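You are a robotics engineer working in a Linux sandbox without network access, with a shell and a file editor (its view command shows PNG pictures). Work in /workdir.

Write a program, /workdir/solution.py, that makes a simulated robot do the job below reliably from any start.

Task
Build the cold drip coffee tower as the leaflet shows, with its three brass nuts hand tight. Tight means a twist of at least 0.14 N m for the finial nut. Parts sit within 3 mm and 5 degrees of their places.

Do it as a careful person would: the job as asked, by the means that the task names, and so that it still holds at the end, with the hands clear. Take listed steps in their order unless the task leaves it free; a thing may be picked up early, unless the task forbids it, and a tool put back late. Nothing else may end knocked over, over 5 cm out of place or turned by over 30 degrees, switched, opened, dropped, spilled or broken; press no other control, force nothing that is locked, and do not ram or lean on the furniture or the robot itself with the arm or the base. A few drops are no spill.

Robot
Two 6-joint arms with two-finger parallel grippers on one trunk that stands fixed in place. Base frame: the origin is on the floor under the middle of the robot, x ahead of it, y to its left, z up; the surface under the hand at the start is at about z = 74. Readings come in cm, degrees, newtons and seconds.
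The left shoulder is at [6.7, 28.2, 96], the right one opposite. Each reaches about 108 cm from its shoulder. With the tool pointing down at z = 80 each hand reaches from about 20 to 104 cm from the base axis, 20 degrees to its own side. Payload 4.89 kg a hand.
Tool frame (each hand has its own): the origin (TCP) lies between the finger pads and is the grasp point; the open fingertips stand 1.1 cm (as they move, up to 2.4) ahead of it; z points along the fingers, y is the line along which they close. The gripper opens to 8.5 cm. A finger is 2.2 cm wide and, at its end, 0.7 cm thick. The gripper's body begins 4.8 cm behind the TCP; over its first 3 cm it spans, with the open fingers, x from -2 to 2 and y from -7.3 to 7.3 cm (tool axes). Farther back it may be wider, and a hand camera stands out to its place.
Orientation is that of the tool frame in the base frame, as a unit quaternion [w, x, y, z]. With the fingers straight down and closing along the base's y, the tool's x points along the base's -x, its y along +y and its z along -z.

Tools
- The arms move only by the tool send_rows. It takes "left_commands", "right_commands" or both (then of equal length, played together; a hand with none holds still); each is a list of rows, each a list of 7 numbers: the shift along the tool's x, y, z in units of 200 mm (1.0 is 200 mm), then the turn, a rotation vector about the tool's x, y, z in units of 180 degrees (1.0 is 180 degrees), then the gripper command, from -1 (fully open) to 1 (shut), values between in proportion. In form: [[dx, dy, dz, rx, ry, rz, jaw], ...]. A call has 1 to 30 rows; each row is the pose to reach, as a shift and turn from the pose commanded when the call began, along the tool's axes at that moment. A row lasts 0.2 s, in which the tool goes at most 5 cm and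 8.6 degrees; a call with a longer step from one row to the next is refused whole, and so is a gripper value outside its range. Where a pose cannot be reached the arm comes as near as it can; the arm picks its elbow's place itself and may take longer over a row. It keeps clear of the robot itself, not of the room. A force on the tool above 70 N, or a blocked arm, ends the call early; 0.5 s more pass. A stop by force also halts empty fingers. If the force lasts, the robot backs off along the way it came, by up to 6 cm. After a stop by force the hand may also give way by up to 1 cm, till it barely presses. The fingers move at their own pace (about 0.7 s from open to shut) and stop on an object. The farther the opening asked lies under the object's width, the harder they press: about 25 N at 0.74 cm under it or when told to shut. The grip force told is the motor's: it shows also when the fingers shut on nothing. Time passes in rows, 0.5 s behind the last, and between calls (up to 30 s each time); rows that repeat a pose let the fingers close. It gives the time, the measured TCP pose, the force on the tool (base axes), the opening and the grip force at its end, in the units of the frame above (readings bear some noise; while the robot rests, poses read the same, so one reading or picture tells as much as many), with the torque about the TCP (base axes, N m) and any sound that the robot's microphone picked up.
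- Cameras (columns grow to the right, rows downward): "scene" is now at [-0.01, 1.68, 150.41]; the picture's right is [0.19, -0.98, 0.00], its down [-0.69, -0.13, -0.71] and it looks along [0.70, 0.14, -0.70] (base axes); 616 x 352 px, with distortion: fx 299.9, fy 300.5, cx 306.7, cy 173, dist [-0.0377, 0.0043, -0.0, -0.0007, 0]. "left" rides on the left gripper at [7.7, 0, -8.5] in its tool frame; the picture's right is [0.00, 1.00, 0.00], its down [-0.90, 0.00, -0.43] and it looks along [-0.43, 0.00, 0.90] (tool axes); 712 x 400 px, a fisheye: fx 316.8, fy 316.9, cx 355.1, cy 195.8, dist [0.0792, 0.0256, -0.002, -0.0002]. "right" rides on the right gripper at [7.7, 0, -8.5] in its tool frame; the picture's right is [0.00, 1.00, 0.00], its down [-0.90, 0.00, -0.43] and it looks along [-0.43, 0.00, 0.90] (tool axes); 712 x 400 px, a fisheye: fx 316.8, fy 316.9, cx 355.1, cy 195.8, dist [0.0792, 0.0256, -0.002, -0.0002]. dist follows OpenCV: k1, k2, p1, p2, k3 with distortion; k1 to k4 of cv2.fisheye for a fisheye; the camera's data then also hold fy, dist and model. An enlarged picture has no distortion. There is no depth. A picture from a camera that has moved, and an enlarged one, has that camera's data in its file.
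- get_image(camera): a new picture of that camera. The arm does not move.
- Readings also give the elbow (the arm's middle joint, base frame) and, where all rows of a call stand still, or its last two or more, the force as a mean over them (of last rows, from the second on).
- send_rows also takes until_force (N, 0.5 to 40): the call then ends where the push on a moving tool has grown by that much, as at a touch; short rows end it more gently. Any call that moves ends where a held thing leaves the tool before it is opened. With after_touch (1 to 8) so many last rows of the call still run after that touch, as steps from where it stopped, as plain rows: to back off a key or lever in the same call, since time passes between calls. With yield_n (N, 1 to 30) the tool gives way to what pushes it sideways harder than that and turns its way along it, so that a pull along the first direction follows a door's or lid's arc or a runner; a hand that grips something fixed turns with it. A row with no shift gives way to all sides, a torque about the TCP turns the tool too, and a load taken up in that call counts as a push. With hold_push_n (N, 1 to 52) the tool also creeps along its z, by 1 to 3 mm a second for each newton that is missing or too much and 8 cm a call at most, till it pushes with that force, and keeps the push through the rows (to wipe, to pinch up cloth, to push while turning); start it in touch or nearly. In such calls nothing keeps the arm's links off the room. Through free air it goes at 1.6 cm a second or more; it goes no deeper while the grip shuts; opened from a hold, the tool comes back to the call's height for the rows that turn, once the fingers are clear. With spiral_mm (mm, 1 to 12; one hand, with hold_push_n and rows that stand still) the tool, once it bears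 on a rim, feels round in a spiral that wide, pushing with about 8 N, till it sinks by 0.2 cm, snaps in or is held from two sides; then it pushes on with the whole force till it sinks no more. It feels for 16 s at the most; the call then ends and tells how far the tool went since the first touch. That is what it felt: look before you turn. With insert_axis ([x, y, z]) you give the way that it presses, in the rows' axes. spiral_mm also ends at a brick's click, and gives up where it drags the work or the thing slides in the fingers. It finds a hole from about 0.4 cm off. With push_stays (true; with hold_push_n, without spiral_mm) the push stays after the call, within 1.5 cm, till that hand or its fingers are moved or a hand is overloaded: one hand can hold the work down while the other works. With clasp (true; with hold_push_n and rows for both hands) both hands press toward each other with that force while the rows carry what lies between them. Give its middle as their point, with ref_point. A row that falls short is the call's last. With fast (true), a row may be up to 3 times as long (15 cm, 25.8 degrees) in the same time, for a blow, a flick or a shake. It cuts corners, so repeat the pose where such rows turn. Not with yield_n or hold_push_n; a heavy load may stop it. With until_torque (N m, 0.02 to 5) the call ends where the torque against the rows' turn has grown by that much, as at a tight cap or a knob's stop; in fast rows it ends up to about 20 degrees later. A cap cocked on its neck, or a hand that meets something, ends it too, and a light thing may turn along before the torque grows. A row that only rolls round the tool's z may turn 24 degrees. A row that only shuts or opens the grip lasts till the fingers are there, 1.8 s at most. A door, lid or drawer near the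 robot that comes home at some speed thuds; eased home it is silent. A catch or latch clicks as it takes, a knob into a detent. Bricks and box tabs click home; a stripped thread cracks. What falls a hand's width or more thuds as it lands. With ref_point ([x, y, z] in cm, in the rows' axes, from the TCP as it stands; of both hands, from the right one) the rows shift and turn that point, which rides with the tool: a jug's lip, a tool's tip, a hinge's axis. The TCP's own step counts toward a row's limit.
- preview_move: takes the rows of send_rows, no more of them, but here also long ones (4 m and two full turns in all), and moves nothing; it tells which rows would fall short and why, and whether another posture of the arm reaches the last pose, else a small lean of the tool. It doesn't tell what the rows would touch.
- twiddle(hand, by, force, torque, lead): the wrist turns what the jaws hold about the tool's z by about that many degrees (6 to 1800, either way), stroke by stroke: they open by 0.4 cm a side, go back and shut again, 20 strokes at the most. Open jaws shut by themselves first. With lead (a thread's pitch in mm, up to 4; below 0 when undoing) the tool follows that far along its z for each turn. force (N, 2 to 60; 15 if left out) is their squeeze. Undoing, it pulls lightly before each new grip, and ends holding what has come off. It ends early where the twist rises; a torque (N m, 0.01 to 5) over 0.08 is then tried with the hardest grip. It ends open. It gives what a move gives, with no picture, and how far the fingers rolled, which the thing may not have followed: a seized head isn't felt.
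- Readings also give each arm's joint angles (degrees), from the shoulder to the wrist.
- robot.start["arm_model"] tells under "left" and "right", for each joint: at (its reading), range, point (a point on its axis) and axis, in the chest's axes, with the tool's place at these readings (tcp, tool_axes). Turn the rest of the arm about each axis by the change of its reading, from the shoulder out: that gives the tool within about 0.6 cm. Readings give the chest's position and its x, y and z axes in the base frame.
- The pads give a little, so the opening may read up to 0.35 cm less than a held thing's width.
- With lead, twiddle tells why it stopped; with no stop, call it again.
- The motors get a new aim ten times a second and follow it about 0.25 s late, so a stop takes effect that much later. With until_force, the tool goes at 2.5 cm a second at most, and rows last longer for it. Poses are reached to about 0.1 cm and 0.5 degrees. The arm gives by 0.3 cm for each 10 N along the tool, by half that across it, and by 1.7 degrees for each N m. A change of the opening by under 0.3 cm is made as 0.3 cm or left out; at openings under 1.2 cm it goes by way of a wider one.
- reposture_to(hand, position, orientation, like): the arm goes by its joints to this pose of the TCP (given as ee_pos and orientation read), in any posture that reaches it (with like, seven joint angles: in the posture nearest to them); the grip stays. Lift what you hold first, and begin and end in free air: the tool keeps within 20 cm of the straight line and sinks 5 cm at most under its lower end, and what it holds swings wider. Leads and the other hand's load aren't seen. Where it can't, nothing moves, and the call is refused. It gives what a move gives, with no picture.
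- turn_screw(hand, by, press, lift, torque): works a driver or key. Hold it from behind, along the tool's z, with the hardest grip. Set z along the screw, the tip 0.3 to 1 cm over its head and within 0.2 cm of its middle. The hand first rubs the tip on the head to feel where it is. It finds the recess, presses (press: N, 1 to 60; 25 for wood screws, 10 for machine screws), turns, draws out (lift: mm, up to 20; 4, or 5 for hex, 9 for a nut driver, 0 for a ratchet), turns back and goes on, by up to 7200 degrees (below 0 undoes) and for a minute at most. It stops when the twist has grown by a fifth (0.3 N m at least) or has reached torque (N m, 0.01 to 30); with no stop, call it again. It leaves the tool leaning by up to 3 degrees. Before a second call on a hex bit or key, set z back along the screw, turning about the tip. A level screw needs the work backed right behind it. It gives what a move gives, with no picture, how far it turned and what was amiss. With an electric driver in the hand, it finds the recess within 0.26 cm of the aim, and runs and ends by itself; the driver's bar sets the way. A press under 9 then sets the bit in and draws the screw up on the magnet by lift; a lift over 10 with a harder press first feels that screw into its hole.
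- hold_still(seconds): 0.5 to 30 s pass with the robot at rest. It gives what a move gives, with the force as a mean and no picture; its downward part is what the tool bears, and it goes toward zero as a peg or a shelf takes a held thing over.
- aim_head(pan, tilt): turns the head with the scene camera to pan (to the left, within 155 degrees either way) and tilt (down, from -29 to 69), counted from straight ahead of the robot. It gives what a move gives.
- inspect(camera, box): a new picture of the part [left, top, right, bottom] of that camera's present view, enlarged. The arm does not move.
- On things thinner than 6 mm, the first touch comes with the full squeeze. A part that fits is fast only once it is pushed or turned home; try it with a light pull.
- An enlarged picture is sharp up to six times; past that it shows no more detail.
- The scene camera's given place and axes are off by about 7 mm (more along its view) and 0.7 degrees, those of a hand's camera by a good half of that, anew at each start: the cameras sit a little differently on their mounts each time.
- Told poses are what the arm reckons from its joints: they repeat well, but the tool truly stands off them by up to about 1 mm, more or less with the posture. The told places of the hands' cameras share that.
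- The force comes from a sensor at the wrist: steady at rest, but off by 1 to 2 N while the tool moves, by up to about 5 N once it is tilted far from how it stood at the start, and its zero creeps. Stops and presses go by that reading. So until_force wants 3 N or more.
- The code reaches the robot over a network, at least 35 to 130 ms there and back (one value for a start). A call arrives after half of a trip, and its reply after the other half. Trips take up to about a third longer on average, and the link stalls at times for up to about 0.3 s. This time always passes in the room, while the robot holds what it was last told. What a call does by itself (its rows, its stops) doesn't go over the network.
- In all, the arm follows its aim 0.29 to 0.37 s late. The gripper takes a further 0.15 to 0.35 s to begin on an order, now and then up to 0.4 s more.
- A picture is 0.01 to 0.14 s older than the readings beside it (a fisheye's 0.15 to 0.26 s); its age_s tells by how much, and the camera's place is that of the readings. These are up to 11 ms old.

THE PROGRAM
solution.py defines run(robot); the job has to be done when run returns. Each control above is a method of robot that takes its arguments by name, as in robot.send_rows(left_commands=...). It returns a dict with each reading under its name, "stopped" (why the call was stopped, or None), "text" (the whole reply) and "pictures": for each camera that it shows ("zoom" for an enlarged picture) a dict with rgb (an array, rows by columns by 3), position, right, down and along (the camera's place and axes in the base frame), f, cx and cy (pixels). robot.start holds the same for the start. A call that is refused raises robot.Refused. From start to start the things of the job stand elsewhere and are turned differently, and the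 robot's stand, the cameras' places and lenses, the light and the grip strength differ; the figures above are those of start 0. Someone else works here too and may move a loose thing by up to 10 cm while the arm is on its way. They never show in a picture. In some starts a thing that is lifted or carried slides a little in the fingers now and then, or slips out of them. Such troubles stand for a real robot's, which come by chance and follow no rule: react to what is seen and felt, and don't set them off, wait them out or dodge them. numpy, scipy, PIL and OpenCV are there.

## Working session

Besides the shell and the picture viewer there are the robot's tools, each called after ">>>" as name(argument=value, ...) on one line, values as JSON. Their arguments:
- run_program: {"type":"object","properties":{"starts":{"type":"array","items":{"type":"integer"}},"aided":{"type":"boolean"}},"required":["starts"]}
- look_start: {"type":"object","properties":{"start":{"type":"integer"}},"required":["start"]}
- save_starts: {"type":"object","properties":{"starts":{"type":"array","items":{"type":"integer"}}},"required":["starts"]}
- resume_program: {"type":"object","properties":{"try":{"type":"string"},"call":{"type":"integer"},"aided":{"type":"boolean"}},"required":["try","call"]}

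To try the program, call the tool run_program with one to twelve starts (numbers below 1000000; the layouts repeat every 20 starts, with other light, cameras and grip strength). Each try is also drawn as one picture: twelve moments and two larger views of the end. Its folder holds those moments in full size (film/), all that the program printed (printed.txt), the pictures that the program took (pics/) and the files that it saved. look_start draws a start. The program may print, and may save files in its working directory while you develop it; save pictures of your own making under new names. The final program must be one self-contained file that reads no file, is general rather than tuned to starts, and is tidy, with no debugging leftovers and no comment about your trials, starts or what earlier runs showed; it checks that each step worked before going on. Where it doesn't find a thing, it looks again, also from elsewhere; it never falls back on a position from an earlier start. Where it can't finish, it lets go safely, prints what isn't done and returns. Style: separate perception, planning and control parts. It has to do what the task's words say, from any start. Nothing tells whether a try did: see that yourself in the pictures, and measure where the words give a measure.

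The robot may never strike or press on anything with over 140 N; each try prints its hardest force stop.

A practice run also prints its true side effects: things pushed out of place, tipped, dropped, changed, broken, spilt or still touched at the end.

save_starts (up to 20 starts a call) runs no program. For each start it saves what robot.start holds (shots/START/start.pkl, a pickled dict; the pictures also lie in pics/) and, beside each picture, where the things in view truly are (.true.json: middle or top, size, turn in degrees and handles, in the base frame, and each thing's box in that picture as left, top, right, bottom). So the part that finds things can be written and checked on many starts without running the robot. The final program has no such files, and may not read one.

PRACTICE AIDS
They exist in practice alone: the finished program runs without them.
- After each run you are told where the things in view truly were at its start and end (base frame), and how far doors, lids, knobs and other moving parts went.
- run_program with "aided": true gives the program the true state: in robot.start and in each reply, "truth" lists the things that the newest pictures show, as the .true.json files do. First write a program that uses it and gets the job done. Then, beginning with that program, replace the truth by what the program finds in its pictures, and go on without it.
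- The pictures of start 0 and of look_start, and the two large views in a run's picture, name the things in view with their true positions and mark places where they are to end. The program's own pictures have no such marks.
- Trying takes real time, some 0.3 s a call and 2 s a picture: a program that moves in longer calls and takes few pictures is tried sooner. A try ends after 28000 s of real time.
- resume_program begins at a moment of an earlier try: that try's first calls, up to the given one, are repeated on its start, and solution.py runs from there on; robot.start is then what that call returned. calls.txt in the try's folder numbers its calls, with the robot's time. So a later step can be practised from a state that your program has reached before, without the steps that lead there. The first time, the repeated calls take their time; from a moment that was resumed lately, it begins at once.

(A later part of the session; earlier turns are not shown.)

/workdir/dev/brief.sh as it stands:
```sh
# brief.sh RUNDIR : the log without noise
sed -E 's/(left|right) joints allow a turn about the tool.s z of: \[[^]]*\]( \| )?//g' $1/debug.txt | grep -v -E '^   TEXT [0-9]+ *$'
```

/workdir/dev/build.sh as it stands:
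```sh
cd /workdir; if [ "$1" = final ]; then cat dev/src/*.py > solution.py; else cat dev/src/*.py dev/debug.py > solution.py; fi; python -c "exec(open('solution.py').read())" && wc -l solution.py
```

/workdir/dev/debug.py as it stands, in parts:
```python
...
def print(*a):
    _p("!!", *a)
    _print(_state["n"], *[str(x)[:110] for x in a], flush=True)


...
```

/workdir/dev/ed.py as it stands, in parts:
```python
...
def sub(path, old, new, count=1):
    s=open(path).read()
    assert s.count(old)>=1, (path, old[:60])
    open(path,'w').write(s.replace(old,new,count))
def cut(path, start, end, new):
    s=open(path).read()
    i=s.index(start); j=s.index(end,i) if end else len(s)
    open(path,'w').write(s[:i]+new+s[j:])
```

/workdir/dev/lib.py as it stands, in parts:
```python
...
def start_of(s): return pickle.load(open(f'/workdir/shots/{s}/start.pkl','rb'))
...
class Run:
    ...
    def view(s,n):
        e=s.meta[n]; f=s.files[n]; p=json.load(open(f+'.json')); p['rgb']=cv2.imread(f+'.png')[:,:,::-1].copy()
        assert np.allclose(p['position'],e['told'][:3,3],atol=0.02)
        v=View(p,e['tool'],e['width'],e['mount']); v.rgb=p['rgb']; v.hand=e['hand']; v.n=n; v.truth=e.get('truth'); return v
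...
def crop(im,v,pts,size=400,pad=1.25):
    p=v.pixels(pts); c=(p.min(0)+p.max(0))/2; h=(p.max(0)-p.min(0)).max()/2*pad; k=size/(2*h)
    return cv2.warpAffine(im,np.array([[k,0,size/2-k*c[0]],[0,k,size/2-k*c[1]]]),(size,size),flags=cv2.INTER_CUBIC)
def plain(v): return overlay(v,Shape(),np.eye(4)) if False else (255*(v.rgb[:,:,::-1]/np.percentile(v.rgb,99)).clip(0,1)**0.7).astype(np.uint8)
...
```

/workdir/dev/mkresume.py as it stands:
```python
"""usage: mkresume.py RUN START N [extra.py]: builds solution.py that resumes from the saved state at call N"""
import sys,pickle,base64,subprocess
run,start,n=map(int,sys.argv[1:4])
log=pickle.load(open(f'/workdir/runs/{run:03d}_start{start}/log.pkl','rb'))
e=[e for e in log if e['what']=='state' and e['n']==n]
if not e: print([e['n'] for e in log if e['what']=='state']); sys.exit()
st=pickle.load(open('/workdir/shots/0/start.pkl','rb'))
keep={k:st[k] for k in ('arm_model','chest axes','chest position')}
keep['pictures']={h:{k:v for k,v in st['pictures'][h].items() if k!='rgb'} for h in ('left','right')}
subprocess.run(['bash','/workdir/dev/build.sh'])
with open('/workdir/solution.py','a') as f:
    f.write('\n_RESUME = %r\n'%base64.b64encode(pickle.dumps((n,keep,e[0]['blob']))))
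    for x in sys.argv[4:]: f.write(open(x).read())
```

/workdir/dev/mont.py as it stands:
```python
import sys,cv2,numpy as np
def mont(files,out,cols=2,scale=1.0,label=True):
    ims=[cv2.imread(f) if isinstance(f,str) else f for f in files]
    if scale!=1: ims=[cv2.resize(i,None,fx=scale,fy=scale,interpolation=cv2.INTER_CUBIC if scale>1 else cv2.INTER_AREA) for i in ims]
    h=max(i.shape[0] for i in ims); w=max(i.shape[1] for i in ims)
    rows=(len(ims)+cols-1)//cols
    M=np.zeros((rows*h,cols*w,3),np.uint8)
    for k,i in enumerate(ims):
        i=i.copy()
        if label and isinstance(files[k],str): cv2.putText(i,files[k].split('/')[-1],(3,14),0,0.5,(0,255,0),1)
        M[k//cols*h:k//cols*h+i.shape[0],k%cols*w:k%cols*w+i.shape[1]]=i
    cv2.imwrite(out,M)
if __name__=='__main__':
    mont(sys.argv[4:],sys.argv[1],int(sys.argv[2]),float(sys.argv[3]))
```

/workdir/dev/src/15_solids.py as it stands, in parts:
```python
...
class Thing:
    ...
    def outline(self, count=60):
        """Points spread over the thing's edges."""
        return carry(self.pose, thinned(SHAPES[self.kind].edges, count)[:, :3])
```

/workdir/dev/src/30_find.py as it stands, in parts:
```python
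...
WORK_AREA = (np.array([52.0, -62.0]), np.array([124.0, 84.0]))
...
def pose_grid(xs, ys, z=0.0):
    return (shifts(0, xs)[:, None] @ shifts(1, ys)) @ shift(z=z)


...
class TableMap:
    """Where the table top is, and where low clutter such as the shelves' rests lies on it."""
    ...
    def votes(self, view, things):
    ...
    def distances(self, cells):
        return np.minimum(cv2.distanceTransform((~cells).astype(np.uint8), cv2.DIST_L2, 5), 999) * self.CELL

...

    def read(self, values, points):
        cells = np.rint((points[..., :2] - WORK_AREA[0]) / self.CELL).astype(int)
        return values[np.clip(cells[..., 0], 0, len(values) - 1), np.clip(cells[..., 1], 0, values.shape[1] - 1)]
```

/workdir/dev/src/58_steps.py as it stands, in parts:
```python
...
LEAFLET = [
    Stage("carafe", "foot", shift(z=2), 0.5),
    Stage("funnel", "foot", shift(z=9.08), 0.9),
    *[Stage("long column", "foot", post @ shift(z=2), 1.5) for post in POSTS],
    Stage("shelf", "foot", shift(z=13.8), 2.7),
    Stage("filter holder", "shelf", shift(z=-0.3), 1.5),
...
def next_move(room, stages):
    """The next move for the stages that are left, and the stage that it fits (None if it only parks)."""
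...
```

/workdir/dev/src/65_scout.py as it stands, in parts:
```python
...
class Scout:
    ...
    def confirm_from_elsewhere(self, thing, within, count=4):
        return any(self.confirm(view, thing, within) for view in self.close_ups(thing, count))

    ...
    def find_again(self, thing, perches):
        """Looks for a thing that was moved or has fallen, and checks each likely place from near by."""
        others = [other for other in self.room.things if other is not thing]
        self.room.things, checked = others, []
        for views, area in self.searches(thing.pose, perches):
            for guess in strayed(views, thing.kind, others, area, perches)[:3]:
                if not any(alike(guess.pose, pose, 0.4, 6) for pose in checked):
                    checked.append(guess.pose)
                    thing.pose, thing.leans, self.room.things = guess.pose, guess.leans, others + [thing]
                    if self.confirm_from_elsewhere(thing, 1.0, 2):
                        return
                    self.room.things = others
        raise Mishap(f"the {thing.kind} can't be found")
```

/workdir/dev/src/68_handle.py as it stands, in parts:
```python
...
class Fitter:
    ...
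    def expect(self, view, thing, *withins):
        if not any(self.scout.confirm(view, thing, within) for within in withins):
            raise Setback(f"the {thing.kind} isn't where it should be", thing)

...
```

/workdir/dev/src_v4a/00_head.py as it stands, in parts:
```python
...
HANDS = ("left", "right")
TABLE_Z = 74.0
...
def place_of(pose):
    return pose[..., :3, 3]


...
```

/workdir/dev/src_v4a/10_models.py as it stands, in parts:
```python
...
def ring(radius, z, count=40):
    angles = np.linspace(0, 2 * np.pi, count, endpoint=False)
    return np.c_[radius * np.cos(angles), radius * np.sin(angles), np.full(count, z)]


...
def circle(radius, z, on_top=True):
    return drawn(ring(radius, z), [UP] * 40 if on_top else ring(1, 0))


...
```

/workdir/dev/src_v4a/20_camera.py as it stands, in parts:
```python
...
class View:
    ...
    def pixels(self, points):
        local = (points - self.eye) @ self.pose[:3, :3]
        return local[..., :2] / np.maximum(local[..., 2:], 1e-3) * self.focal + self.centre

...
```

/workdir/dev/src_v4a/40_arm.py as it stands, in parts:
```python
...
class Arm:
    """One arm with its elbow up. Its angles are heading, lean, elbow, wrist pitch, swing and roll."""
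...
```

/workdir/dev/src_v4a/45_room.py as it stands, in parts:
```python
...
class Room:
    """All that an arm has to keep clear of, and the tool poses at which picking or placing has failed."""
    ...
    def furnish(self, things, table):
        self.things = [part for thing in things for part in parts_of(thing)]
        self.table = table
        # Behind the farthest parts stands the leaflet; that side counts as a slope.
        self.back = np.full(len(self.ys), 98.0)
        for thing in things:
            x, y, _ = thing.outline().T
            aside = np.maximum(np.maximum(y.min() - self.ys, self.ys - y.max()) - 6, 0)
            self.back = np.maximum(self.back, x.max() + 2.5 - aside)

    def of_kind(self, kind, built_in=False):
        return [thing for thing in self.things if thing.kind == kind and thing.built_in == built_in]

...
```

```bash
cd /workdir; python dev/mkresume.py 29 37 -1; sed -n 93,104p runs/029_start37/debug.txt | cut -c1-250; cat dev/src/55_tow.py | head -100
```

```text
[48, 58, 67, 76, 76, 78, 91, 106, 122, 139, 154, 169, 180, 193, 212, 228, 244, 260, 276, 291, 307, 323]
[169 t=450 cpu=43] FIT shelf left pitch 0 from [86.07 23.82 75.53] to [73.76  0.74 87.8 ]
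   see#173 foot* at [73.86  0.76 74.  ] moved [0.1  0.02 0.  ] rot [-0.   -0.   -0.02] score 0.68
   see#175 shelf at [86.07 23.81 75.4 ] moved [-0.01 -0.01 -0.13] rot [-0.27 -0.14  0.05] score 0.96
   feel#177 free off [-0.06 -0.02 -0.01] F [0.  0.4 0. ] T [-0.04  0.02  0.03]
   grip 5.20 -> 6.20 31N F [0.3 0.1 0.4]
   STOP 180 send_rows stopped in row 27 (left hand): the held thing left the tool; the commanded pose is now the measured one
!! Setback: the shelf slipped out of the fingers
   search shelf from [73.77  0.73 94.54]
   strayed shelf [183, 187, 190] ['at [68.2   0.94 76.64] tilt 2 score 0.19']
   follow#191 miss [ 0.13 -0.18 -1.82  2.62 -0.7   0.69]
   see#193 shelf at [69.1  -0.15 76.03] moved [ 0.88 -1.08 -0.01] rot [ 0.16  1.15 -0.95] score 0.42
[193 t=521 cpu=49] FIT shelf left pitch 0 from [69.7  30.   75.04] to [73.86  0.76 87.8 ]


NUT_HOVER_Z = 107.5
TOW_STEP = 0.5


@dataclass
class Tow:
    """The foot is drawn by one of its pegs; path holds its poses on the way."""
    post: np.ndarray
    path: np.ndarray
    in_the_way: list


def trailing(foot, post, headings, count):
    """The poses of the foot as a peg is drawn straight along each heading: it trails behind the peg."""
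    ways = np.c_[np.cos(np.radians(headings)), np.sin(np.radians(headings))]
    pegs, yaws, path = np.tile((foot @ post)[:2, 3], (len(ways), 1)), np.full(len(ways), yaw_of(foot)), []
    lever = place_of(post) - place_of(FOOT_MIDDLE)
    for _ in range(count):
        poses = shifts(0, pegs[:, 0]) @ shifts(1, pegs[:, 1]) @ shift(z=foot[2, 3]) @ turns(2, yaws)
        path.append(poses @ inverse(post))
        arms = poses[:, :2, :3] @ lever
        swing = (arms[:, 0] * ways[:, 1] - arms[:, 1] * ways[:, 0]) / (9.0 ** 2 + lever @ lever)
        pegs, yaws = pegs + TOW_STEP * ways, yaws + np.degrees(swing) * TOW_STEP
    return np.stack(path, 1)


def site_faults(room, feet):
    """For poses of the foot: the least elbow bend that a nut leaves, and how far off the farther arm is."""
    tools = np.zeros(feet.shape[:-2] + (3, 4, 4)) + pointing_down()
    tools[..., :3, 3] = carry(feet, place_of(np.array(POSTS))) * (1, 1, 0) + UP * NUT_HOVER_Z
    bends = np.max([np.nan_to_num(arm.angles(tools)[..., 2]) for arm in room.arms.values()], 0).min(-1)
    reach = [np.linalg.norm((place_of(feet) - place_of(arm.base))[..., :2], axis=-1) for arm in room.arms.values()]
    return bends, np.max(reach, 0)


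def peg_moves(room, foot, post, heading):
    """The hands and grasps that can hold a peg, best first; across the pull the pads hold it best."""
    moves, spins, peg = [], post @ spins_of("foot"), 1.0
    for hand, pitch in itertools.product(HANDS, (0, 15, -15, 30, -30, 45, -45)):
        grasp = pinch(np.eye(4), peg, 2.25, pitch, 8)
        costs = pick_efforts(room, hand, foot, grasp, spins) + abs(pitch) / 10
        costs += 2 * np.abs((foot.pose @ spins)[:, :2, 0] @ heading)
        moves += [Move(foot, hand, grasp, spin, None, cost) for spin, cost in zip(spins, costs) if np.isfinite(cost)]
    return sorted(moves, key=lambda move: move.cost)


def plan_tow(room, foot):
    """The best straight pull that brings the tower's top within reach, or None if none is needed."""
    bend, reach = site_faults(room, foot.pose)
    if bend > 20 and reach < 88:
        return None
    rim = carry(FOOT_MIDDLE, np.array([(8 * a, 7.3 * b, 0) for a in np.linspace(-1, 1, 7)
                                       for b in np.linspace(-1, 1, 7) if max(abs(a), abs(b)) == 1]))
    best, best_cost = None, np.inf
    for post in POSTS:
        headings = np.arange(100, 261, 5)
        paths = trailing(foot.pose, post, headings, 90)
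        points = carry(paths, rim)
        fixed = room.table.read(room.table.from_clutter, points).min(-1)
        small = {}
        for thing in room.things:
            if thing.kind in SMALL_STOCK:
                gaps = Thing("foot", np.eye(4)).gaps(place_of(inverse(paths) @ thing.pose), level=True)
                gaps = np.minimum.accumulate(gaps - radius_of(thing.kind), 1)
                small[thing] = gaps < min(1.5, 0.7 * gaps[0, 0])
            elif thing is not foot:
                fixed = np.minimum(fixed, thing.gaps(points, level=True).min(-1))
        lengths = np.arange(paths.shape[1]) * TOW_STEP
        allowed = fixed >= np.minimum(0.7 * fixed[0, 0] + 0.04 * lengths, 2)
        allowed &= room.table.read(room.table.inside, points).min(-1) > 1.5
        bends, reaches = site_faults(room, paths)
        lever = (foot.pose @ post - foot.pose @ FOOT_MIDDLE)[:2, 3]
        leading = np.c_[np.cos(np.radians(headings)), np.sin(np.radians(headings))] @ unit(lever)
        costs = (0.15 * lengths + 1.5 * sum(small.values()) + 0.5 * np.maximum(32 - bends, 0) + 30 * (bends < 22)
                 + 0.5 * np.maximum(reaches - 82, 0) + 0.6 * np.maximum(5 - fixed, 0) + 2 * (1 - leading[:, None]))
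        costs[~np.logical_and.accumulate(allowed, 1) | (lengths < 1)] = np.inf
        row, end = np.unravel_index(costs.argmin(), costs.shape)
        if costs[row, end] < best_cost and peg_moves(room, foot, post, unit(lever)):
            best_cost = costs[row, end]
            best = Tow(post, paths[row, :end + 1], [thing for thing in small if small[thing][row, end]])
    if bend > 20 and (best is None or len(best.path) < 6):
        return None
    if best is None:
        raise Mishap("there is no free way to draw the foot nearer")
    return best


def tow_move(room, foot, tow):
    """How to hold the peg for the next few cm of a tow, and the foot's poses on that leg."""
    leg = tow.path[:11]
    then = Thing("foot", leg[-1])
    for move in peg_moves(room, foot, tow.post, unit((leg[-1] @ tow.post - leg[0] @ tow.post)[:2, 3])):
        if np.isfinite(pick_efforts(room.imagined([foot], [then]), move.hand, then, move.grasp, move.spin[None])[0]):
            return move, leg
    raise Mishap("no arm can draw the foot nearer")
```

```bash
cd /workdir; python dev/mkresume.py 29 37 180
```

```text
2476 solution.py
```

>>> resume_program(try="029_start37", call=180)

```text
start 37: the program ran to its end; ended at 1468 s after 357 calls; force stops 0; side effects: none; picture: runs/030_start37/film.png
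truly, at the start (base frame, cm): tower foot middle [82.6, 3.4, 75.7], turned -89.0 degrees; long column middle [87.2, -25.9, 82.2], turned -87.0 degrees; studded column middle [81.2, -26.2, 81.2], turned -87.0 degrees; long column middle [87.4, -31.1, 82.2], turned -87.0 degrees; studded column middle [81.4, -31.4, 81.2], turned -87.0 degrees; long column middle [87.6, -36.3, 82.2], turned -87.0 degrees; studded column middle [81.7, -36.6, 81.2], turned -87.0 degrees; tower shelf middle [68.1, 29.6, 75.7], turned 107.0 degrees; tower shelf middle [87.5, 23.7, 76.0], turned -94.0 degrees; carafe middle [94.7, 38.8, 78.0], turned 153.0 degrees; carafe funnel middle [82.9, 35.7, 75.0], turned -4.0 degrees; filter holder middle [71.7, 45.1, 75.5], turned -179.0 degrees; filter disc middle [82.7, -11.4, 75.1], turned -69.0 degrees; amber grounds barrel middle [104.7, -32.6, 76.9], turned -59.0 degrees; drip spreader middle [77.9, -46.0, 74.8], turned 67.0 degrees; drip valve middle [62.1, -12.6, 75.7], turned 101.0 degrees
truly, at the end (base frame, cm): tower foot middle [74.4, 1.4, 75.7], turned -49.0 degrees; long column middle [78.4, 4.8, 83.2], turned -46.0 degrees; studded column middle [78.5, 4.8, 95.2], turned -45.0 degrees; long column middle [67.8, 2.7, 83.3], turned -49.0 degrees; studded column middle [67.8, 2.7, 95.2], turned -49.0 degrees; long column middle [74.9, -5.4, 83.3], turned -52.0 degrees; studded column middle [74.9, -5.4, 95.2], turned -53.0 degrees; tower shelf middle [75.0, 1.8, 99.6], turned -49.0 degrees; tower shelf middle [74.9, 1.8, 88.4], turned -49.0 degrees; carafe middle [73.7, 0.7, 80.0], turned 127.0 degrees; carafe funnel middle [73.7, 0.8, 84.1], turned -82.0 degrees; filter holder middle [73.7, 0.8, 89.1], turned 150.0 degrees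; filter disc middle [73.7, 0.7, 90.5], turned -88.0 degrees; amber grounds barrel middle [73.7, 0.7, 92.7], turned -28.0 degrees; drip spreader middle [73.6, 0.7, 95.8], turned 100.0 degrees; drip valve middle [62.1, -12.6, 75.7], turned 101.0 degrees
434 Setback: the nut slipped out of the fingers
536 Stopped: no arm finds a way to fit the nut
537 Not done: nut, valve, water glass, lid
```

```bash
cd /workdir; bash dev/brief.sh runs/030_start37 | cut -c1-220 | sed -n '1,22p'; echo ...; bash dev/brief.sh runs/030_start37 | grep -n "FIT nut" | head; bash dev/brief.sh runs/030_start37 | grep -v "stroke#\|grip \|feel#" | cut -c1-240 | tail -50
```

```text
   search shelf from [73.77  0.73 94.54]
   strayed shelf [183, 187, 190] cpu=13 ['at [73.75  0.03 91.08] tilt 0 score 0.59', 'at [73.75  0.03 91.08] tilt 0~ score 0.51', 'at [73.75  0.03 91.08] tilt 0~ score 0.51']
   see#193 shelf at [73.75  0.08 90.51] moved [0.01 0.05 0.02] rot [-0.04  0.01  0.01] score 0.94
[193 t=530 cpu=13] FIT shelf left pitch 0 from [73.75  0.08 90.51] to [73.86  0.76 87.8 ]
   see#195 shelf at [73.75  0.03 90.51] moved [-0.01 -0.05  0.  ] rot [-0.02  0.   -0.  ] score 0.87
   feel#197 free off [-0.01  0.01 -0.02] F [-0.6  0.4  0.3] T [-0.04 -0.05  0.02]
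   grip 5.20 -> 6.20 32N F [-0.5  0.5  0.4]
   carry#200 t=551.2 [77.  3. 97.] [78.  4. 97.]
   held#201 shelf slip [-0.02 -0.02 -0.02  0.05  0.13 -0.28] score 0.74
   feel#203 free off [ 0.06  0.03 -0.  ] F [ 0.2  0.7 -0.7] T [-0.06  0.01  0.01]
   feel#205 touch off [-0.02 -0.01  2.29] F [-0.2  0.2  0.9] T [0.05 0.04 0.01]
   proud 0.28 side [-0.02 -0.01]
   see#208 shelf at [73.87  0.76 87.83] moved [ 0.01 -0.    0.02] rot [-0.   -0.02  0.05] score 0.85
[208 t=567 cpu=14] FIT filter holder left pitch 0 from [71.94 45.1  74.  ] to [73.87  0.76 87.5 ]
   see#210 filter holder at [71.86 45.11 74.  ] moved [-0.08  0.01  0.  ] rot [ 0. -0.  0.] score 0.95
   feel#212 free off [ 0.04 -0.   -0.01] F [0.1 0.7 0.5] T [-0.06  0.05  0.02]
   grip 4.90 -> 5.88 28N F [-0.1  0.5  0.3]
   carry#216 t=591.1 [72. 45. 85.] [78. 19. 85.] [78. 19. 97.] [74.  1. 97.]
   held#217 filter holder slip [ 0.01  0.02  0.   -0.01 -0.02  0.  ] score 0.69
   see#217 shelf* at [73.89  0.76 87.8 ] moved [0.02 0.01 0.  ] rot [ 0.   -0.   -0.03] score 0.91
   feel#219 free off [ 0.01 -0.06  0.07] F [-0.1  0.3  0. ] T [-0.03  0.02  0.01]
   feel#221 touch off [0.03 0.03 2.  ] F [-0.3  0.2  0.6] T [ 0.   -0.01  0.01]
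...
102:[338 t=903 cpu=25] FIT nut right pitch 15 from [ 64.44 -31.7   74.  ] to [ 75.1   -5.34 100.77]
151:[425 t=1149 cpu=27] FIT nut left pitch 15 from [95.04 12.7  74.  ] to [ 78.54   4.92 100.77]
161:[449 t=1222 cpu=35] FIT nut left pitch 15 from [65.54  8.04 74.  ] to [ 78.54   4.92 100.77]
[303 t=804 cpu=21] FIT studded column right pitch 15 from [ 81.36 -26.13  75.  ] to [78.52  4.82 89.  ]
   see#305 studded column at [ 81.24 -26.22  75.  ] moved [-0.12 -0.1   0.  ] rot [ 0.    0.   -0.51] score 0.84
   carry#310 t=828.4 [ 81. -26.  88.] [ 83. -14.  88.] [ 83. -14. 105.] [ 78.   5. 105.]
   held#311 studded column slip [-0.03 -0.06 -0.01 -0.06 -0.19  0.07] score 0.74
   see#311 shelf* at [73.8   0.69 87.8 ] moved [-0.01 -0.03 -0.  ] rot [0.   0.   0.16] score 0.97
   proud 0.38 side [-0.03  0.04]
   see#318 studded column* at [78.52  4.9  89.  ] moved [0.02 0.09 0.  ] rot [0.   0.   0.42] score 0.89
[318 t=843 cpu=22] FIT shelf left pitch 0 from [69.7  30.   75.04] to [73.8   0.69 99.  ]
   see#321 shelf* at [73.88  0.76 87.8 ] moved [0.08 0.07 0.  ] rot [-0.   -0.    0.01] score 0.93
   see#324 shelf at [69.65 30.01 75.07] moved [-0.04  0.01  0.03] rot [ 0.34  0.04 -0.03] score 0.95
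   carry#330 t=887.8 [65. 29. 82.] [73. 23. 82.] [ 73.  23. 106.] [ 77.   4. 106.] [ 77.   4. 107.]
   held#331 shelf slip [-0.09 -0.02  0.07  0.38  0.96  0.12] score 0.83
   proud 0.04 side [-0.01  0.05]
   see#338 shelf at [73.9   0.79 99.01] moved [0.02 0.03 0.01] rot [ 0.08  0.02 -0.14] score 0.85
[338 t=903 cpu=25] FIT nut right pitch 15 from [ 64.44 -31.7   74.  ] to [ 75.1   -5.34 100.77]
   see#341 nut at [ 64.31 -31.82  74.  ] moved [-0.13 -0.12  0.  ] rot [ 0. -0.  0.] score 0.96
   carry#346 t=934.0 [ 75. -16.  80.] [ 75. -16. 108.] [ 75.  -5. 108.]
   held#347 nut slip [-0.05 -0.04 -0.01 -0.   -0.24  0.  ] score 0.65
   see#347 shelf* at [73.83  0.82 99.  ] moved [-0.08  0.03  0.  ] rot [ 0.   -0.   -0.02] score 0.62
   proud 0.02 side [-0.03 -0.06]
   see#354 nut* at [ 74.97  -5.34 100.77] moved [-0.05 -0.03  0.  ] rot [ 0. -0.  0.] score 0.93
[354 t=947] TIGHTEN [ 74.97  -5.34 100.77]
   see#357 nut* at [ 74.95  -5.24 100.77] moved [-0.02  0.1   0.  ] rot [0. 0. 0.] score 0.93
   STOP 418 send_rows stopped in row 7 (right hand): the torque grew by the amount asked; the commanded pose is now the measured one
   STOP 423 twiddle the twist at the wrist rose to the torque asked for
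   TEXT 423 fingers rolled: 13.0 | strokes: 2
   twist#423 True at [ 74.98  -5.31 102.96] tilt 0.3 w 3.28
[425 t=1149 cpu=27] FIT nut left pitch 15 from [95.04 12.7  74.  ] to [ 78.54   4.92 100.77]
   see#429 nut at [94.93 12.64 74.  ] moved [-0.11 -0.06  0.  ] rot [-0. -0. -0.] score 0.95
   STOP 434 send_rows stopped in row 6 (left hand): the held thing left the tool; the commanded pose is now the measured one
!! Setback: the nut slipped out of the fingers
   search nut from [94.5  12.82 84.57]
   strayed nut [438, 442, 445] cpu=34 ['at [94.4  21.12 75.3 ] tilt 0 score 0.54', 'at [94.51 21.26 75.06] tilt 16~ score 0.45', 'at [94.56 20.77 75.02] tilt 133~ score 0.44']
   see#449 nut at [94.45 21.49 74.  ] moved [ 0.05  0.37 -0.  ] rot [-0.  0.  0.] score 0.50
   tumbled#449 at [94.47 20.92 75.08] tilt 90 score 0.85
[449 t=1222 cpu=35] FIT nut left pitch 15 from [65.54  8.04 74.  ] to [ 78.54   4.92 100.77]
   see#452 nut at [65.5   7.96 74.  ] moved [-0.04 -0.08  0.  ] rot [-0. -0. -0.] score 0.95
   carry#457 t=1248.0 [ 65.   8. 108.] [ 78.   5. 108.]
   held#458 nut slip [-0.06  0.02 -0.02 -0.   -0.11  0.  ] score 0.63
   see#458 shelf* at [73.82  0.81 99.  ] moved [-0.01 -0.01  0.  ] rot [-0.   -0.    0.08] score 0.86
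   proud 0.06 side [-0.07 -0.02]
   see#465 nut* at [ 78.56   4.88 100.77] moved [ 0.04 -0.04  0.  ] rot [-0. -0. -0.] score 0.95
[465 t=1261] TIGHTEN [ 78.56   4.88 100.77]
   see#468 nut* at [ 78.5    4.94 100.77] moved [-0.06  0.06  0.  ] rot [ 0. -0. -0.] score 0.92
   STOP 529 send_rows stopped in row 10 (left hand): the torque grew by the amount asked; the commanded pose is now the measured one
   STOP 534 twiddle the twist at the wrist rose to the torque asked for
   TEXT 534 fingers rolled: 25.0 | strokes: 2
   twist#534 True at [ 78.5    4.92 102.9 ] tilt 0.2 w 3.36
!! Stopped: no arm finds a way to fit the nut
!! Not done: nut, valve, water glass, lid
```

View /workdir/runs/030_start37/film.png

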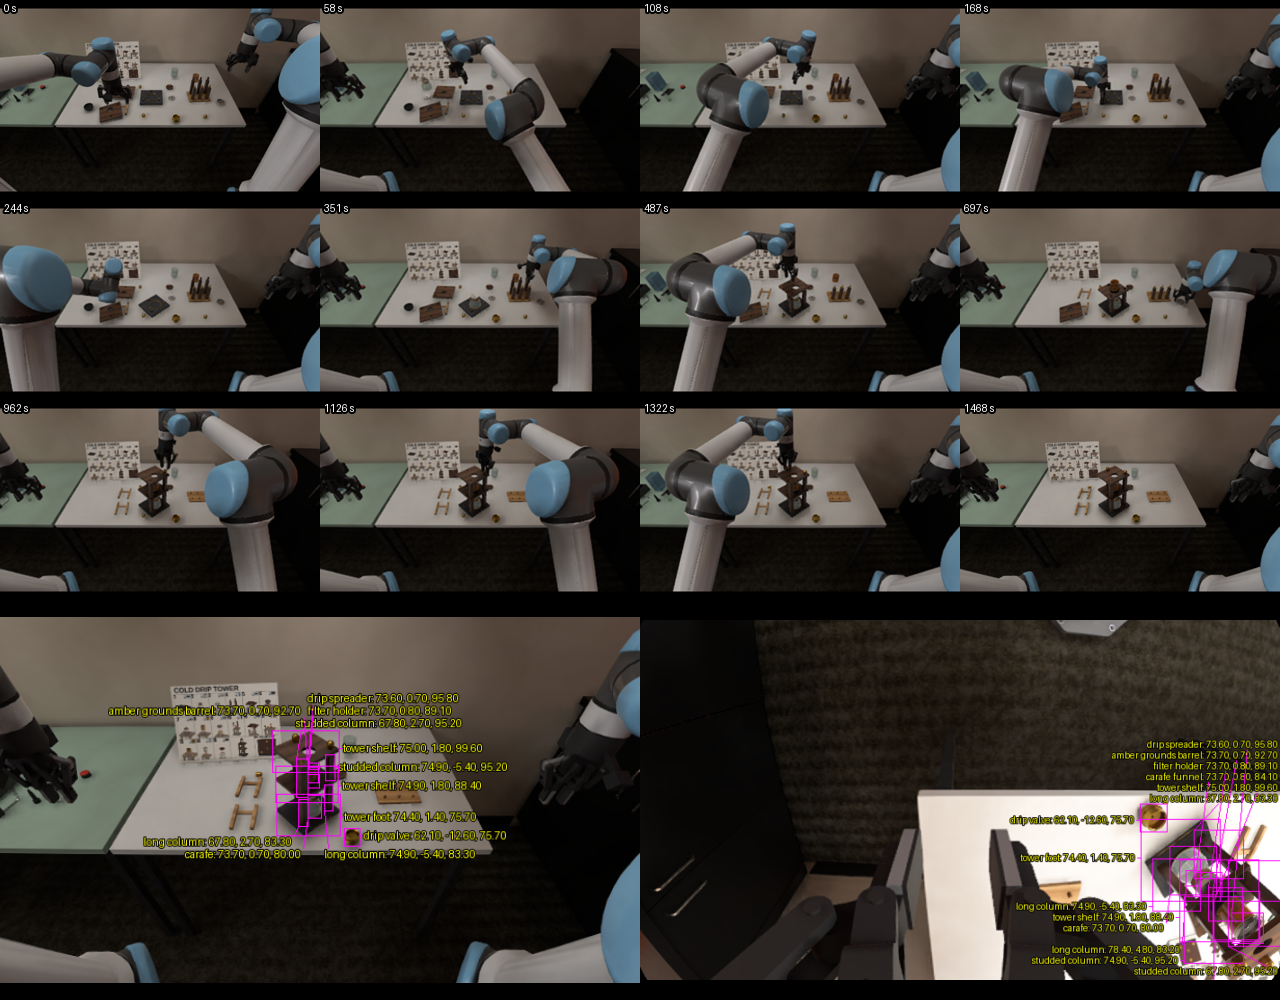

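```bash
cd /workdir; cat dev/lib.py; cat dev/simplan.py | head -60; ls runs/030_start37/pics | tail -30 | head -12
```

```text
import glob,pickle,sys,time,json
sys.path.insert(0,'/workdir/dev')
from mont import mont
for f in sorted(glob.glob('/workdir/dev/src/*.py')): exec(compile(open(f).read(),f,'exec'))
np.set_printoptions(suppress=True,precision=3,linewidth=200)
def load(run): return pickle.load(open(glob.glob(f'/workdir/runs/{run}*/log.pkl')[0],'rb'))
def tool_of(r,h):
    w,x,y,z=r[h+'_orientation']; T=shift(*r[h+'_ee_pos']); T[:3,:3]=Rotation.from_quat([x,y,z,w]).as_matrix(); return T
def view_of(p,mount=np.eye(4)):
    v=View(p,tool_of(p['pose'],p['hand']),p['pose'][p['hand']+'_width'],mount); v.hand=p['hand']; v.raw=p; v.rgb=p['rgb']; return v
def overlay(v,shape,pose,screens=NO_SCREENS,im=None,col=(0,255,0),gain=True,r=3):
    if im is None:
        im=v.rgb[:,:,::-1].copy()
        if gain: im=(255*(im/np.percentile(im,99)).clip(0,1)**0.7).astype(np.uint8)
    e=seen_edges(shape.at(pose),v.eye,screens)
    for a,b in v.pixels(e[:,:3]):
        if abs(a)<5000 and abs(b)<5000: cv2.circle(im,(int(round(a*4)),int(round(b*4))),r,col,-1,cv2.LINE_AA,2)
    return im
def survey_log(s): return pickle.load(open(glob.glob(f'/workdir/runs/01[23]_start{s}/log.pkl')[0],'rb'))
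def start_of(s): return pickle.load(open(f'/workdir/shots/{s}/start.pkl','rb'))
NAMES={'tower foot':'foot','tower shelf':'shelf','carafe funnel':'funnel','amber grounds barrel':'barrel','drip spreader':'spreader','drip valve':'valve'}
def truth_of(s):
    return [dict(t,name=NAMES.get(t['name'],t['name'])) for t in json.load(open(f'/workdir/shots/{s}/pics/000_scene.true.json'))['things']]
def plan_view(views,k=5,z=74.5):
    X,Y=np.meshgrid(np.arange(120,52,-1/k),np.arange(84,-62,-1/k),indexing='ij')
    P=np.stack([X,Y,np.full_like(X,z)],-1); out=np.zeros(X.shape+(3,),np.uint8); best=np.full(X.shape,1e9)
    for v in views:
        px=v.pixels(P); d=np.abs(Y-v.eye[1]); d[sample(v.clear,px)<0.5]=1e9
        im=(255*(v.rgb/np.percentile(v.rgb.reshape(-1,3),75,axis=0)*0.7).clip(0,1)).astype(np.uint8)
        w=cv2.remap(im,px.astype(np.float32),None,cv2.INTER_AREA); m=d<best; out[m]=w[m]; best[m]=d[m]
    return out[:,:,::-1].copy()
def true_pose(t):
    c=t['centre']; P=shift(c[0],c[1],t['foot_top_z'][0])@turn(z=t['yaw'])
    if t['name']=='foot': P=P@inverse(FOOT_MIDDLE)
    if t['name']=='shelf': P=shift(c[0],c[1],c[2]-0.6)@turn(z=t['yaw'])@inverse(SHELF_MIDDLE)
    return P
class Run:
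    def __init__(s,run,start):
        s.dir=f'/workdir/runs/{run:03d}_start{start}'; s.log=pickle.load(open(s.dir+'/log.pkl','rb'))
        s.meta={e['n']:e for e in s.log if e['what']=='view'}
        s.files=dict(zip(s.meta,sorted((f[:-4] for f in glob.glob(s.dir+'/pics/*_zoom.png')),key=lambda f:int(f.split('/')[-1].split('_')[0]))))
    def view(s,n):
        e=s.meta[n]; f=s.files[n]; p=json.load(open(f+'.json')); p['rgb']=cv2.imread(f+'.png')[:,:,::-1].copy()
        assert np.allclose(p['position'],e['told'][:3,3],atol=0.02)
        v=View(p,e['tool'],e['width'],e['mount']); v.rgb=p['rgb']; v.hand=e['hand']; v.n=n; v.truth=e.get('truth'); return v
    def fits(s,what,kind=None): return [e for e in s.log if e['what']==what and kind in (None,e.get('kind'))]
def crop(im,v,pts,size=400,pad=1.25):
    p=v.pixels(pts); c=(p.min(0)+p.max(0))/2; h=(p.max(0)-p.min(0)).max()/2*pad; k=size/(2*h)
    return cv2.warpAffine(im,np.array([[k,0,size/2-k*c[0]],[0,k,size/2-k*c[1]]]),(size,size),flags=cv2.INTER_CUBIC)
def plain(v): return overlay(v,Shape(),np.eye(4)) if False else (255*(v.rgb[:,:,::-1]/np.percentile(v.rgb,99)).clip(0,1)**0.7).astype(np.uint8)
def stock_views(R,which=None):
    mounts={R.meta[n]['hand']:R.meta[n]['mount'] for n in R.meta}
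    first=min(e['n'] for e in R.log if e['what']=='state')
    vs=[R.view(n) for n in R.meta if n<=first and abs(R.meta[n]['told'][2,3]-116)<0.3 and abs(R.meta[n]['told'][0,3]-83)<0.3]
    for v in vs: v.remount(mounts[v.hand])
    return vs
exec(open('/workdir/dev/lib.py').read())
S=pickle.load(open('/workdir/dev/stock.pkl','rb')); MP=pickle.load(open('/workdir/dev/maps.pkl','rb'))
def room_of(s):
    st=start_of(s); th=[Thing("full rack" if t[0]=="rack" else t[0],*t[1:]) for t in S[s] if t[0]!='leaflet']; tm=TableMap.__new__(TableMap); vars(tm).update(MP[s])
    room=Room({h:Arm(st,h) for h in HANDS}); room.furnish(th,tm); return room
def do(room,m,hover,log):
    t=m.thing; T=t.pose@m.spin@m.grasp.tool; a=T@shift(z=-m.grasp.back_off); G=m.seat@m.grasp.tool
    if room.route(m.hand,HOMES[m.hand],a,m.grasp.width+1.4) is None: log.append('NOROUTE-IN')
    car=carry(inverse(m.grasp.tool),thinned(SHAPES[t.kind].edges,80)[:,:3])
    if room.imagined([t]).route(m.hand,way_out(m,shift(z=first_lift(t.kind))@T),shift(z=hover)@G,m.grasp.width,car) is None: log.append('NOROUTE-CARRY')
    if t.kind=='shelf' and t.pose[2,3]>74.4: room.table.add_clutter(t)
    t.pose=m.seat
    if room.route(m.hand,shift(z=hover)@G,HOMES[m.hand],m.grasp.width+.9) is None: log.append('NOROUTE-OUT')
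def sim(s,jit=0):
    room=room_of(s); foot=room.of_kind('foot')[0]; log=[]; t0=time.time(); p0=place_of(foot.pose)[:2].round()
    try:
        for it in range(20):
            tow=plan_tow(room,foot)
            if tow is None: break
            if tow.in_the_way:
                m=freeing_move(room,tow.in_the_way[0],keep_off=tow.path)
                do(room,m,hover_height(m.thing.kind),log); log.append('park '+m.thing.kind)
            else:
                h=unit((tow.path[-1]@tow.post-tow.path[0]@tow.post)[:2,3]); m=peg_moves(room,foot,tow.post,h)[0]
                foot.pose=tow.path[min(10,len(tow.path)-1)]; log.append(f'T{m.hand[0]}{m.grasp.pitch or ""}')
        log.append(f'{p0}->{place_of(foot.pose)[:2].round()}'); foot.built_in=True
        stages=list(LEAFLET)
        for it in range(50):
            if not stages: break
            m,st=next_move(room,stages); do(room,m,st.hover if st else hover_height(m.thing.kind),log)
            if st: m.thing.built_in=True; stages=[x for x in stages if x is not st]
            if st and st.kind=='nut': log.append('t'+tightening_hand(room,m.thing)[0])
            log.append(f'{m.thing.kind[:4] if st else m.thing.kind[:5].upper()}:{m.hand[0]}{m.grasp.pitch or ""}')
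    except Mishap as e: log.append('!!!'+str(e))
    print(s,round(time.time()-t0),' '.join(log),flush=True)
if __name__=='__main__':
    for s in sys.argv[1:]: sim(int(s))
376_zoom.json
376_zoom.png
383_zoom.json
383_zoom.png
387_zoom.json
387_zoom.png
393_zoom.json
393_zoom.png
400_zoom.json
400_zoom.png
403_zoom.json
403_zoom.png
```

```bash
cd /workdir; cat >> dev/lib.py <<'EOF'
import zlib
def room_at(R,n=None):
    """the planner's room from the last saved state at or before call n"""
    e=[e for e in R.log if e['what']=='state' and (n is None or e['n']<=n)][-1]; s=pickle.loads(zlib.decompress(e['blob']))
    room=Room({h:Arm(start_of(0),h) for h in HANDS}); room.things=[Thing(*t) for t in s['things']]; room.back=s['back']
    tm=room.table=TableMap.__new__(TableMap); vars(tm).update(s['table'])
    tm.points=place_of(pose_grid(*(np.arange(a,b,tm.CELL) for a,b in zip(*WORK_AREA)),TABLE_Z))
    tm.inside,tm.from_clutter=tm.distances(tm.top==0),tm.distances(tm.clutter)
    for h in HANDS: room.arms[h].base=s['bases'][h]
    done=[LEAFLET[k] for i,k in s['stage_of'].items() if room.things[i].built_in]
    return room,[x for x in LEAFLET if x not in done]
EOF
cat > /tmp/a.py <<'EOF'
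exec(open('/workdir/dev/lib.py').read())
R=Run(30,37); print(list(R.meta)); print([f.split('/')[-1] for f in R.files.values()])
import os
fs=sorted(glob.glob(R.dir+'/pics/*_zoom.png'),key=lambda f:int(f.split('/')[-1].split('_')[0])); print(len(fs),len(R.meta))
R.files=dict(zip(R.meta,[f[:-4] for f in fs[-len(R.meta):]]))
room,st=room_at(R)
nut=room.of_kind('nut')[0]; print(nut.pose)
ims=[]
for n in (438,445,449):
    v=R.view(n); im=plain(v)
    for p in v.pixels(room.table.points[room.table.clutter]): cv2.circle(im,tuple(int(x) for x in p),1,(0,0,255),-1)
    ims.append(crop(im,v,nut.middle+ring(9 if n<449 else 2,0),500))
cv2.imwrite('/tmp/o.png',np.hstack(ims))
print(np.interp([0,10,20,30],room.ys,room.back))
EOF
python /tmp/a.py
```

```text
[183, 187, 190, 193, 195, 201, 208, 210, 217, 224, 227, 233, 240, 242, 249, 256, 258, 265, 272, 274, 280, 287, 289, 296, 303, 305, 311, 318, 321, 324, 331, 338, 341, 347, 354, 357, 429, 438, 442, 445, 449, 452, 458, 465, 468]
['218_zoom', '222_zoom', '225_zoom', '229_zoom', '231_zoom', '237_zoom', '245_zoom', '247_zoom', '255_zoom', '262_zoom', '265_zoom', '272_zoom', '279_zoom', '281_zoom', '289_zoom', '296_zoom', '298_zoom', '306_zoom', '313_zoom', '315_zoom', '322_zoom', '329_zoom', '331_zoom', '339_zoom', '346_zoom', '348_zoom', '355_zoom', '362_zoom', '365_zoom', '369_zoom', '376_zoom', '383_zoom', '387_zoom', '393_zoom', '400_zoom', '403_zoom', '479_zoom', '489_zoom', '493_zoom', '496_zoom', '500_zoom', '503_zoom', '509_zoom', '517_zoom', '520_zoom']
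45 45
[[ 0.     0.998  0.068 94.386]
 [-0.     0.068 -0.998 22.215]
 [-1.    -0.     0.    75.08 ]
 [ 0.     0.     0.     1.   ]]
[107.424  98.628  98.417 101.048]
```

View /tmp/o.png

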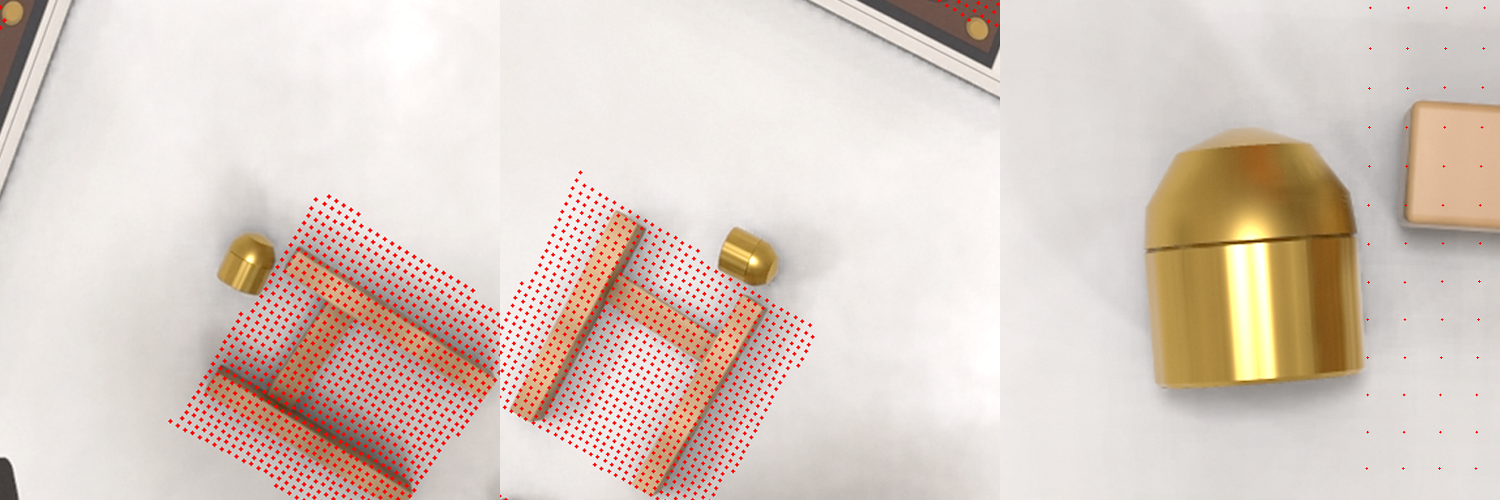

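```bash
cd /workdir; for d in runs/0{1[4-9],2,3}*; do [ -f $d/debug.txt ] || continue; grep -A8 -E "^!! Setback.*(slipped|isn't where|didn't get)" $d/debug.txt | grep -E "^!! Setback.*(slipped|isn't where|didn't get)|search|strayed|tumbled" | cut -c1-130 | awk -v d=$(basename $d) '{printf "%s%s", (/^!!/? "\n" d " ":" "), $0}' | sed -E 's/!! Setback: the //; s/ +/ /g; s/out of the fingers//; s/ where it should be//; s/strayed [a-z ]+\[[0-9, ]+\]( cpu=[0-9]+)?//g' | cut -c1-210 | head -4; done | grep -v '^$' | head -70
```

```text
017_start0 spreader slipped  search spreader from [ 63.69 -21.61 84.4 ]
017_start0 shelf slipped  search shelf from [ 98.75 21.7 104.65]
017_start0 nut slipped  search nut from [64.42 25.71 85.01]
017_start1 fingers didn't get hold of the filter disc search filter disc from [65.82 9.08 74. ]
017_start1 nut slipped  search nut from [66.29 38.45 85.37]
017_start1 fingers didn't get hold of the nut search nut from [63.11 25.53 74.94]
017_start11 nut slipped  search nut from [ 72.71 -10.38 101.51]
017_start3 fingers didn't get hold of the funnel search funnel from [75.25 41.18 74. ]
023_start1 fingers didn't get hold of the filter disc search filter disc from [ 73.61 -23.64 74. ]  ['at [ 70.95 -32. 75.1 ] tilt 0 score 0.48', 'at [ 90.61 -43.82 75.1 ] tilt 0 score 0.1
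023_start1 nut slipped  search nut from [ 78.76 -12.35 105.46]  ['at [78.08 -8.99 75.3 ] tilt 0 score 0.37', 'at [78.34 -8.85 75.08] tilt 90 score 0.32', 'at [77.8 tumbled#456 at [78.18 -8.86 75.08] tilt 90 sco
023_start10 foot isn't search foot from [92.26 3.03 74. ]  ['at [96.48 3.09 75.75] tilt 0 score 0.63', 'at [96.16 2.95 75.75] tilt 0 score 0.37', 'at [96.2
023_start10 foot isn't search foot from [87.71 2.45 74. ]  ['at [92.99 2.79 75.75] tilt 0 score 0.60', 'at [92.85 2.65 75.75] tilt 0 score 0.33', 'at [92.8
023_start10 foot isn't search foot from [88.2 2.27 74. ]  ['at [91.4 2.61 75.75] tilt 0 score 0.63', 'at [91.26 2.75 75.75] tilt 0 score 0.34', 'at [91.2
023_start11 fingers didn't get hold of the lid search lid from [79.43 -6.27 74. ]  ['at [85.29 -3.83 75.4 ] tilt 0 score 0.29', 'at [ 76.5 1.01 101.6 ] tilt 0 score 0.15']
024_start22 lid slipped  search lid from [ 80.16 -11.08 85.3 ]  ['at [ 80.36 -10.74 75.4 ] tilt 0 score 0.40']
024_start24 long column slipped  search long column from [79.68 6.67 79.52]  ['at [83.27 3.85 75.04] tilt 90 score 0.38', 'at [83.27 3.85 75.04] tilt 90 score 0.38', 
024_start24 long column isn't search long column from [78.45 61.96 74. ]  ['at [78.33 64.43 75.02] tilt 90 score 0.86', 'at [78.33 64.43 75.02] tilt 90 score 0.86', 
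024_start24 filter holder slipped  search filter holder from [75.81 32.43 92.29]  ['at [76.17 32.61 75.55] tilt 0 score 0.61']
024_start25 fingers didn't get hold of the funnel search funnel from [61.89 47.39 74. ]  ['at [67.93 50.15 75. ] tilt 0 score 0.49']
024_start26 fingers didn't get hold of the barrel search barrel from [ 67.64 -37.44 74. ]  ['at [ 65. -43.22 76.9 ] tilt 0 score 0.17']
024_start29 fingers didn't get hold of the foot search foot from [79.06 15.04 74. ]  ['at [84.2 7.72 75.75] tilt 0 score 0.60', 'at [84.34 7.76 75.75] tilt 0 score 0.37', 'at [84.3
029_start33 fingers didn't get hold of the spreader search spreader from [ 76.9 -24.38 74. ]  ['at [ 85.5 -23.12 74.85] tilt 0 score 0.20', 'at [93. -3.02 74.85] tilt 0 score 0.13']
029_start37 carafe isn't search carafe from [94.76 38.8 74. ]  ['at [95.86 47.52 78. ] tilt 0 score 0.46', 'at [95.72 48.22 78. ] tilt 0 score 0.16', 'at [95.04
029_start37 shelf slipped  search shelf from [73.77 0.73 94.54]  ['at [68.2 0.94 76.64] tilt 2 score 0.19']
030_start37 nut slipped  search nut from [94.5 12.82 84.57]  ['at [94.4 21.12 75.3 ] tilt 0 score 0.54', 'at [94.51 21.26 75.06] tilt 16~ score 0.45', ' tumbled#449 at [94.47 20.92 75.08] tilt 90 score 0.85
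```

```bash
cd /workdir; cat > /tmp/e.py <<'EOF'
exec(open('/workdir/dev/ed.py').read())
sub('30_find.py','''    def read(self, values, points):''','''    def revise(self, views, things):
        """Takes the clutter off the places that one of some new pictures shows bare."""
        self.clutter &= sum(self.votes(view, things)[0] for view in views) == 0
        self.from_clutter = self.distances(self.clutter)

    def read(self, values, points):''')
cut('45_room.py','''        self.table = table
''','''    def of_kind(''','''        self.table, self.back = table, np.full(len(self.ys), 98.0)
        for thing in things:
            self.extend_to(thing)

    def extend_to(self, thing):
        """Behind the farthest parts stands the leaflet; that side counts as a slope."""
        x, y, _ = thing.outline().T
        aside = np.maximum(np.maximum(y.min() - self.ys, self.ys - y.max()) - 6, 0)
        self.back = np.maximum(self.back, x.max() + 2.5 - aside)

''')
sub('65_scout.py','''                    if self.confirm_from_elsewhere(thing, 1.0, 2):
                        return
''','''                    if self.confirm_from_elsewhere(thing, 1.0, 2):
                        self.room.table.revise(views, others)
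                        self.room.extend_to(thing)
                        return
''')
EOF
python /tmp/e.py; grep -n "def extend_to" -B8 -A8 dev/src/45_room.py
cat > /tmp/a.py <<'EOF'
exec(open('/workdir/dev/lib.py').read())
R=Run(30,37)
room,st=room_at(R)
nut=room.of_kind('nut')[0]
room.table.revise([R.view(n) for n in (438,442,445)],[t for t in room.things if t is not nut])
ims=[]
for n in (438,445,449):
    v=R.view(n); im=plain(v)
    for p in v.pixels(room.table.points[room.table.clutter]): cv2.circle(im,tuple(int(x) for x in p),1,(0,0,255),-1)
    ims.append(crop(im,v,nut.middle+ring(9 if n<449 else 2,0),500))
cv2.imwrite('/tmp/o.png',np.hstack(ims))
m,s=next_move(room,st); print(m.hand,m.grasp,place_of(m.seat),s)
EOF
python /tmp/a.py
```

```text
13-        self.ys = np.arange(-80.0, 100.0)
14-
15-    def furnish(self, things, table):
16-        self.things = [part for thing in things for part in parts_of(thing)]
17-        self.table, self.back = table, np.full(len(self.ys), 98.0)
18-        for thing in things:
19-            self.extend_to(thing)
20-
21:    def extend_to(self, thing):
22-        """Behind the farthest parts stands the leaflet; that side counts as a slope."""
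23-        x, y, _ = thing.outline().T
24-        aside = np.maximum(np.maximum(y.min() - self.ys, self.ys - y.max()) - 6, 0)
25-        self.back = np.maximum(self.back, x.max() + 2.5 - aside)
26-
27-    def of_kind(self, kind, built_in=False):
28-        return [thing for thing in self.things if thing.kind == kind and thing.built_in == built_in]
29-
left Grasp(tool=array([[-1.   ,  0.   ,  0.   , -0.   ],
       [ 0.   ,  1.   ,  0.   ,  0.   ],
       [-0.   ,  0.   , -1.   ,  2.566],
       [ 0.   ,  0.   ,  0.   ,  1.   ]]), width=2.95, pitch=0, back_off=7.0, slack=0.95) [80.8 36.4 74. ] None
```

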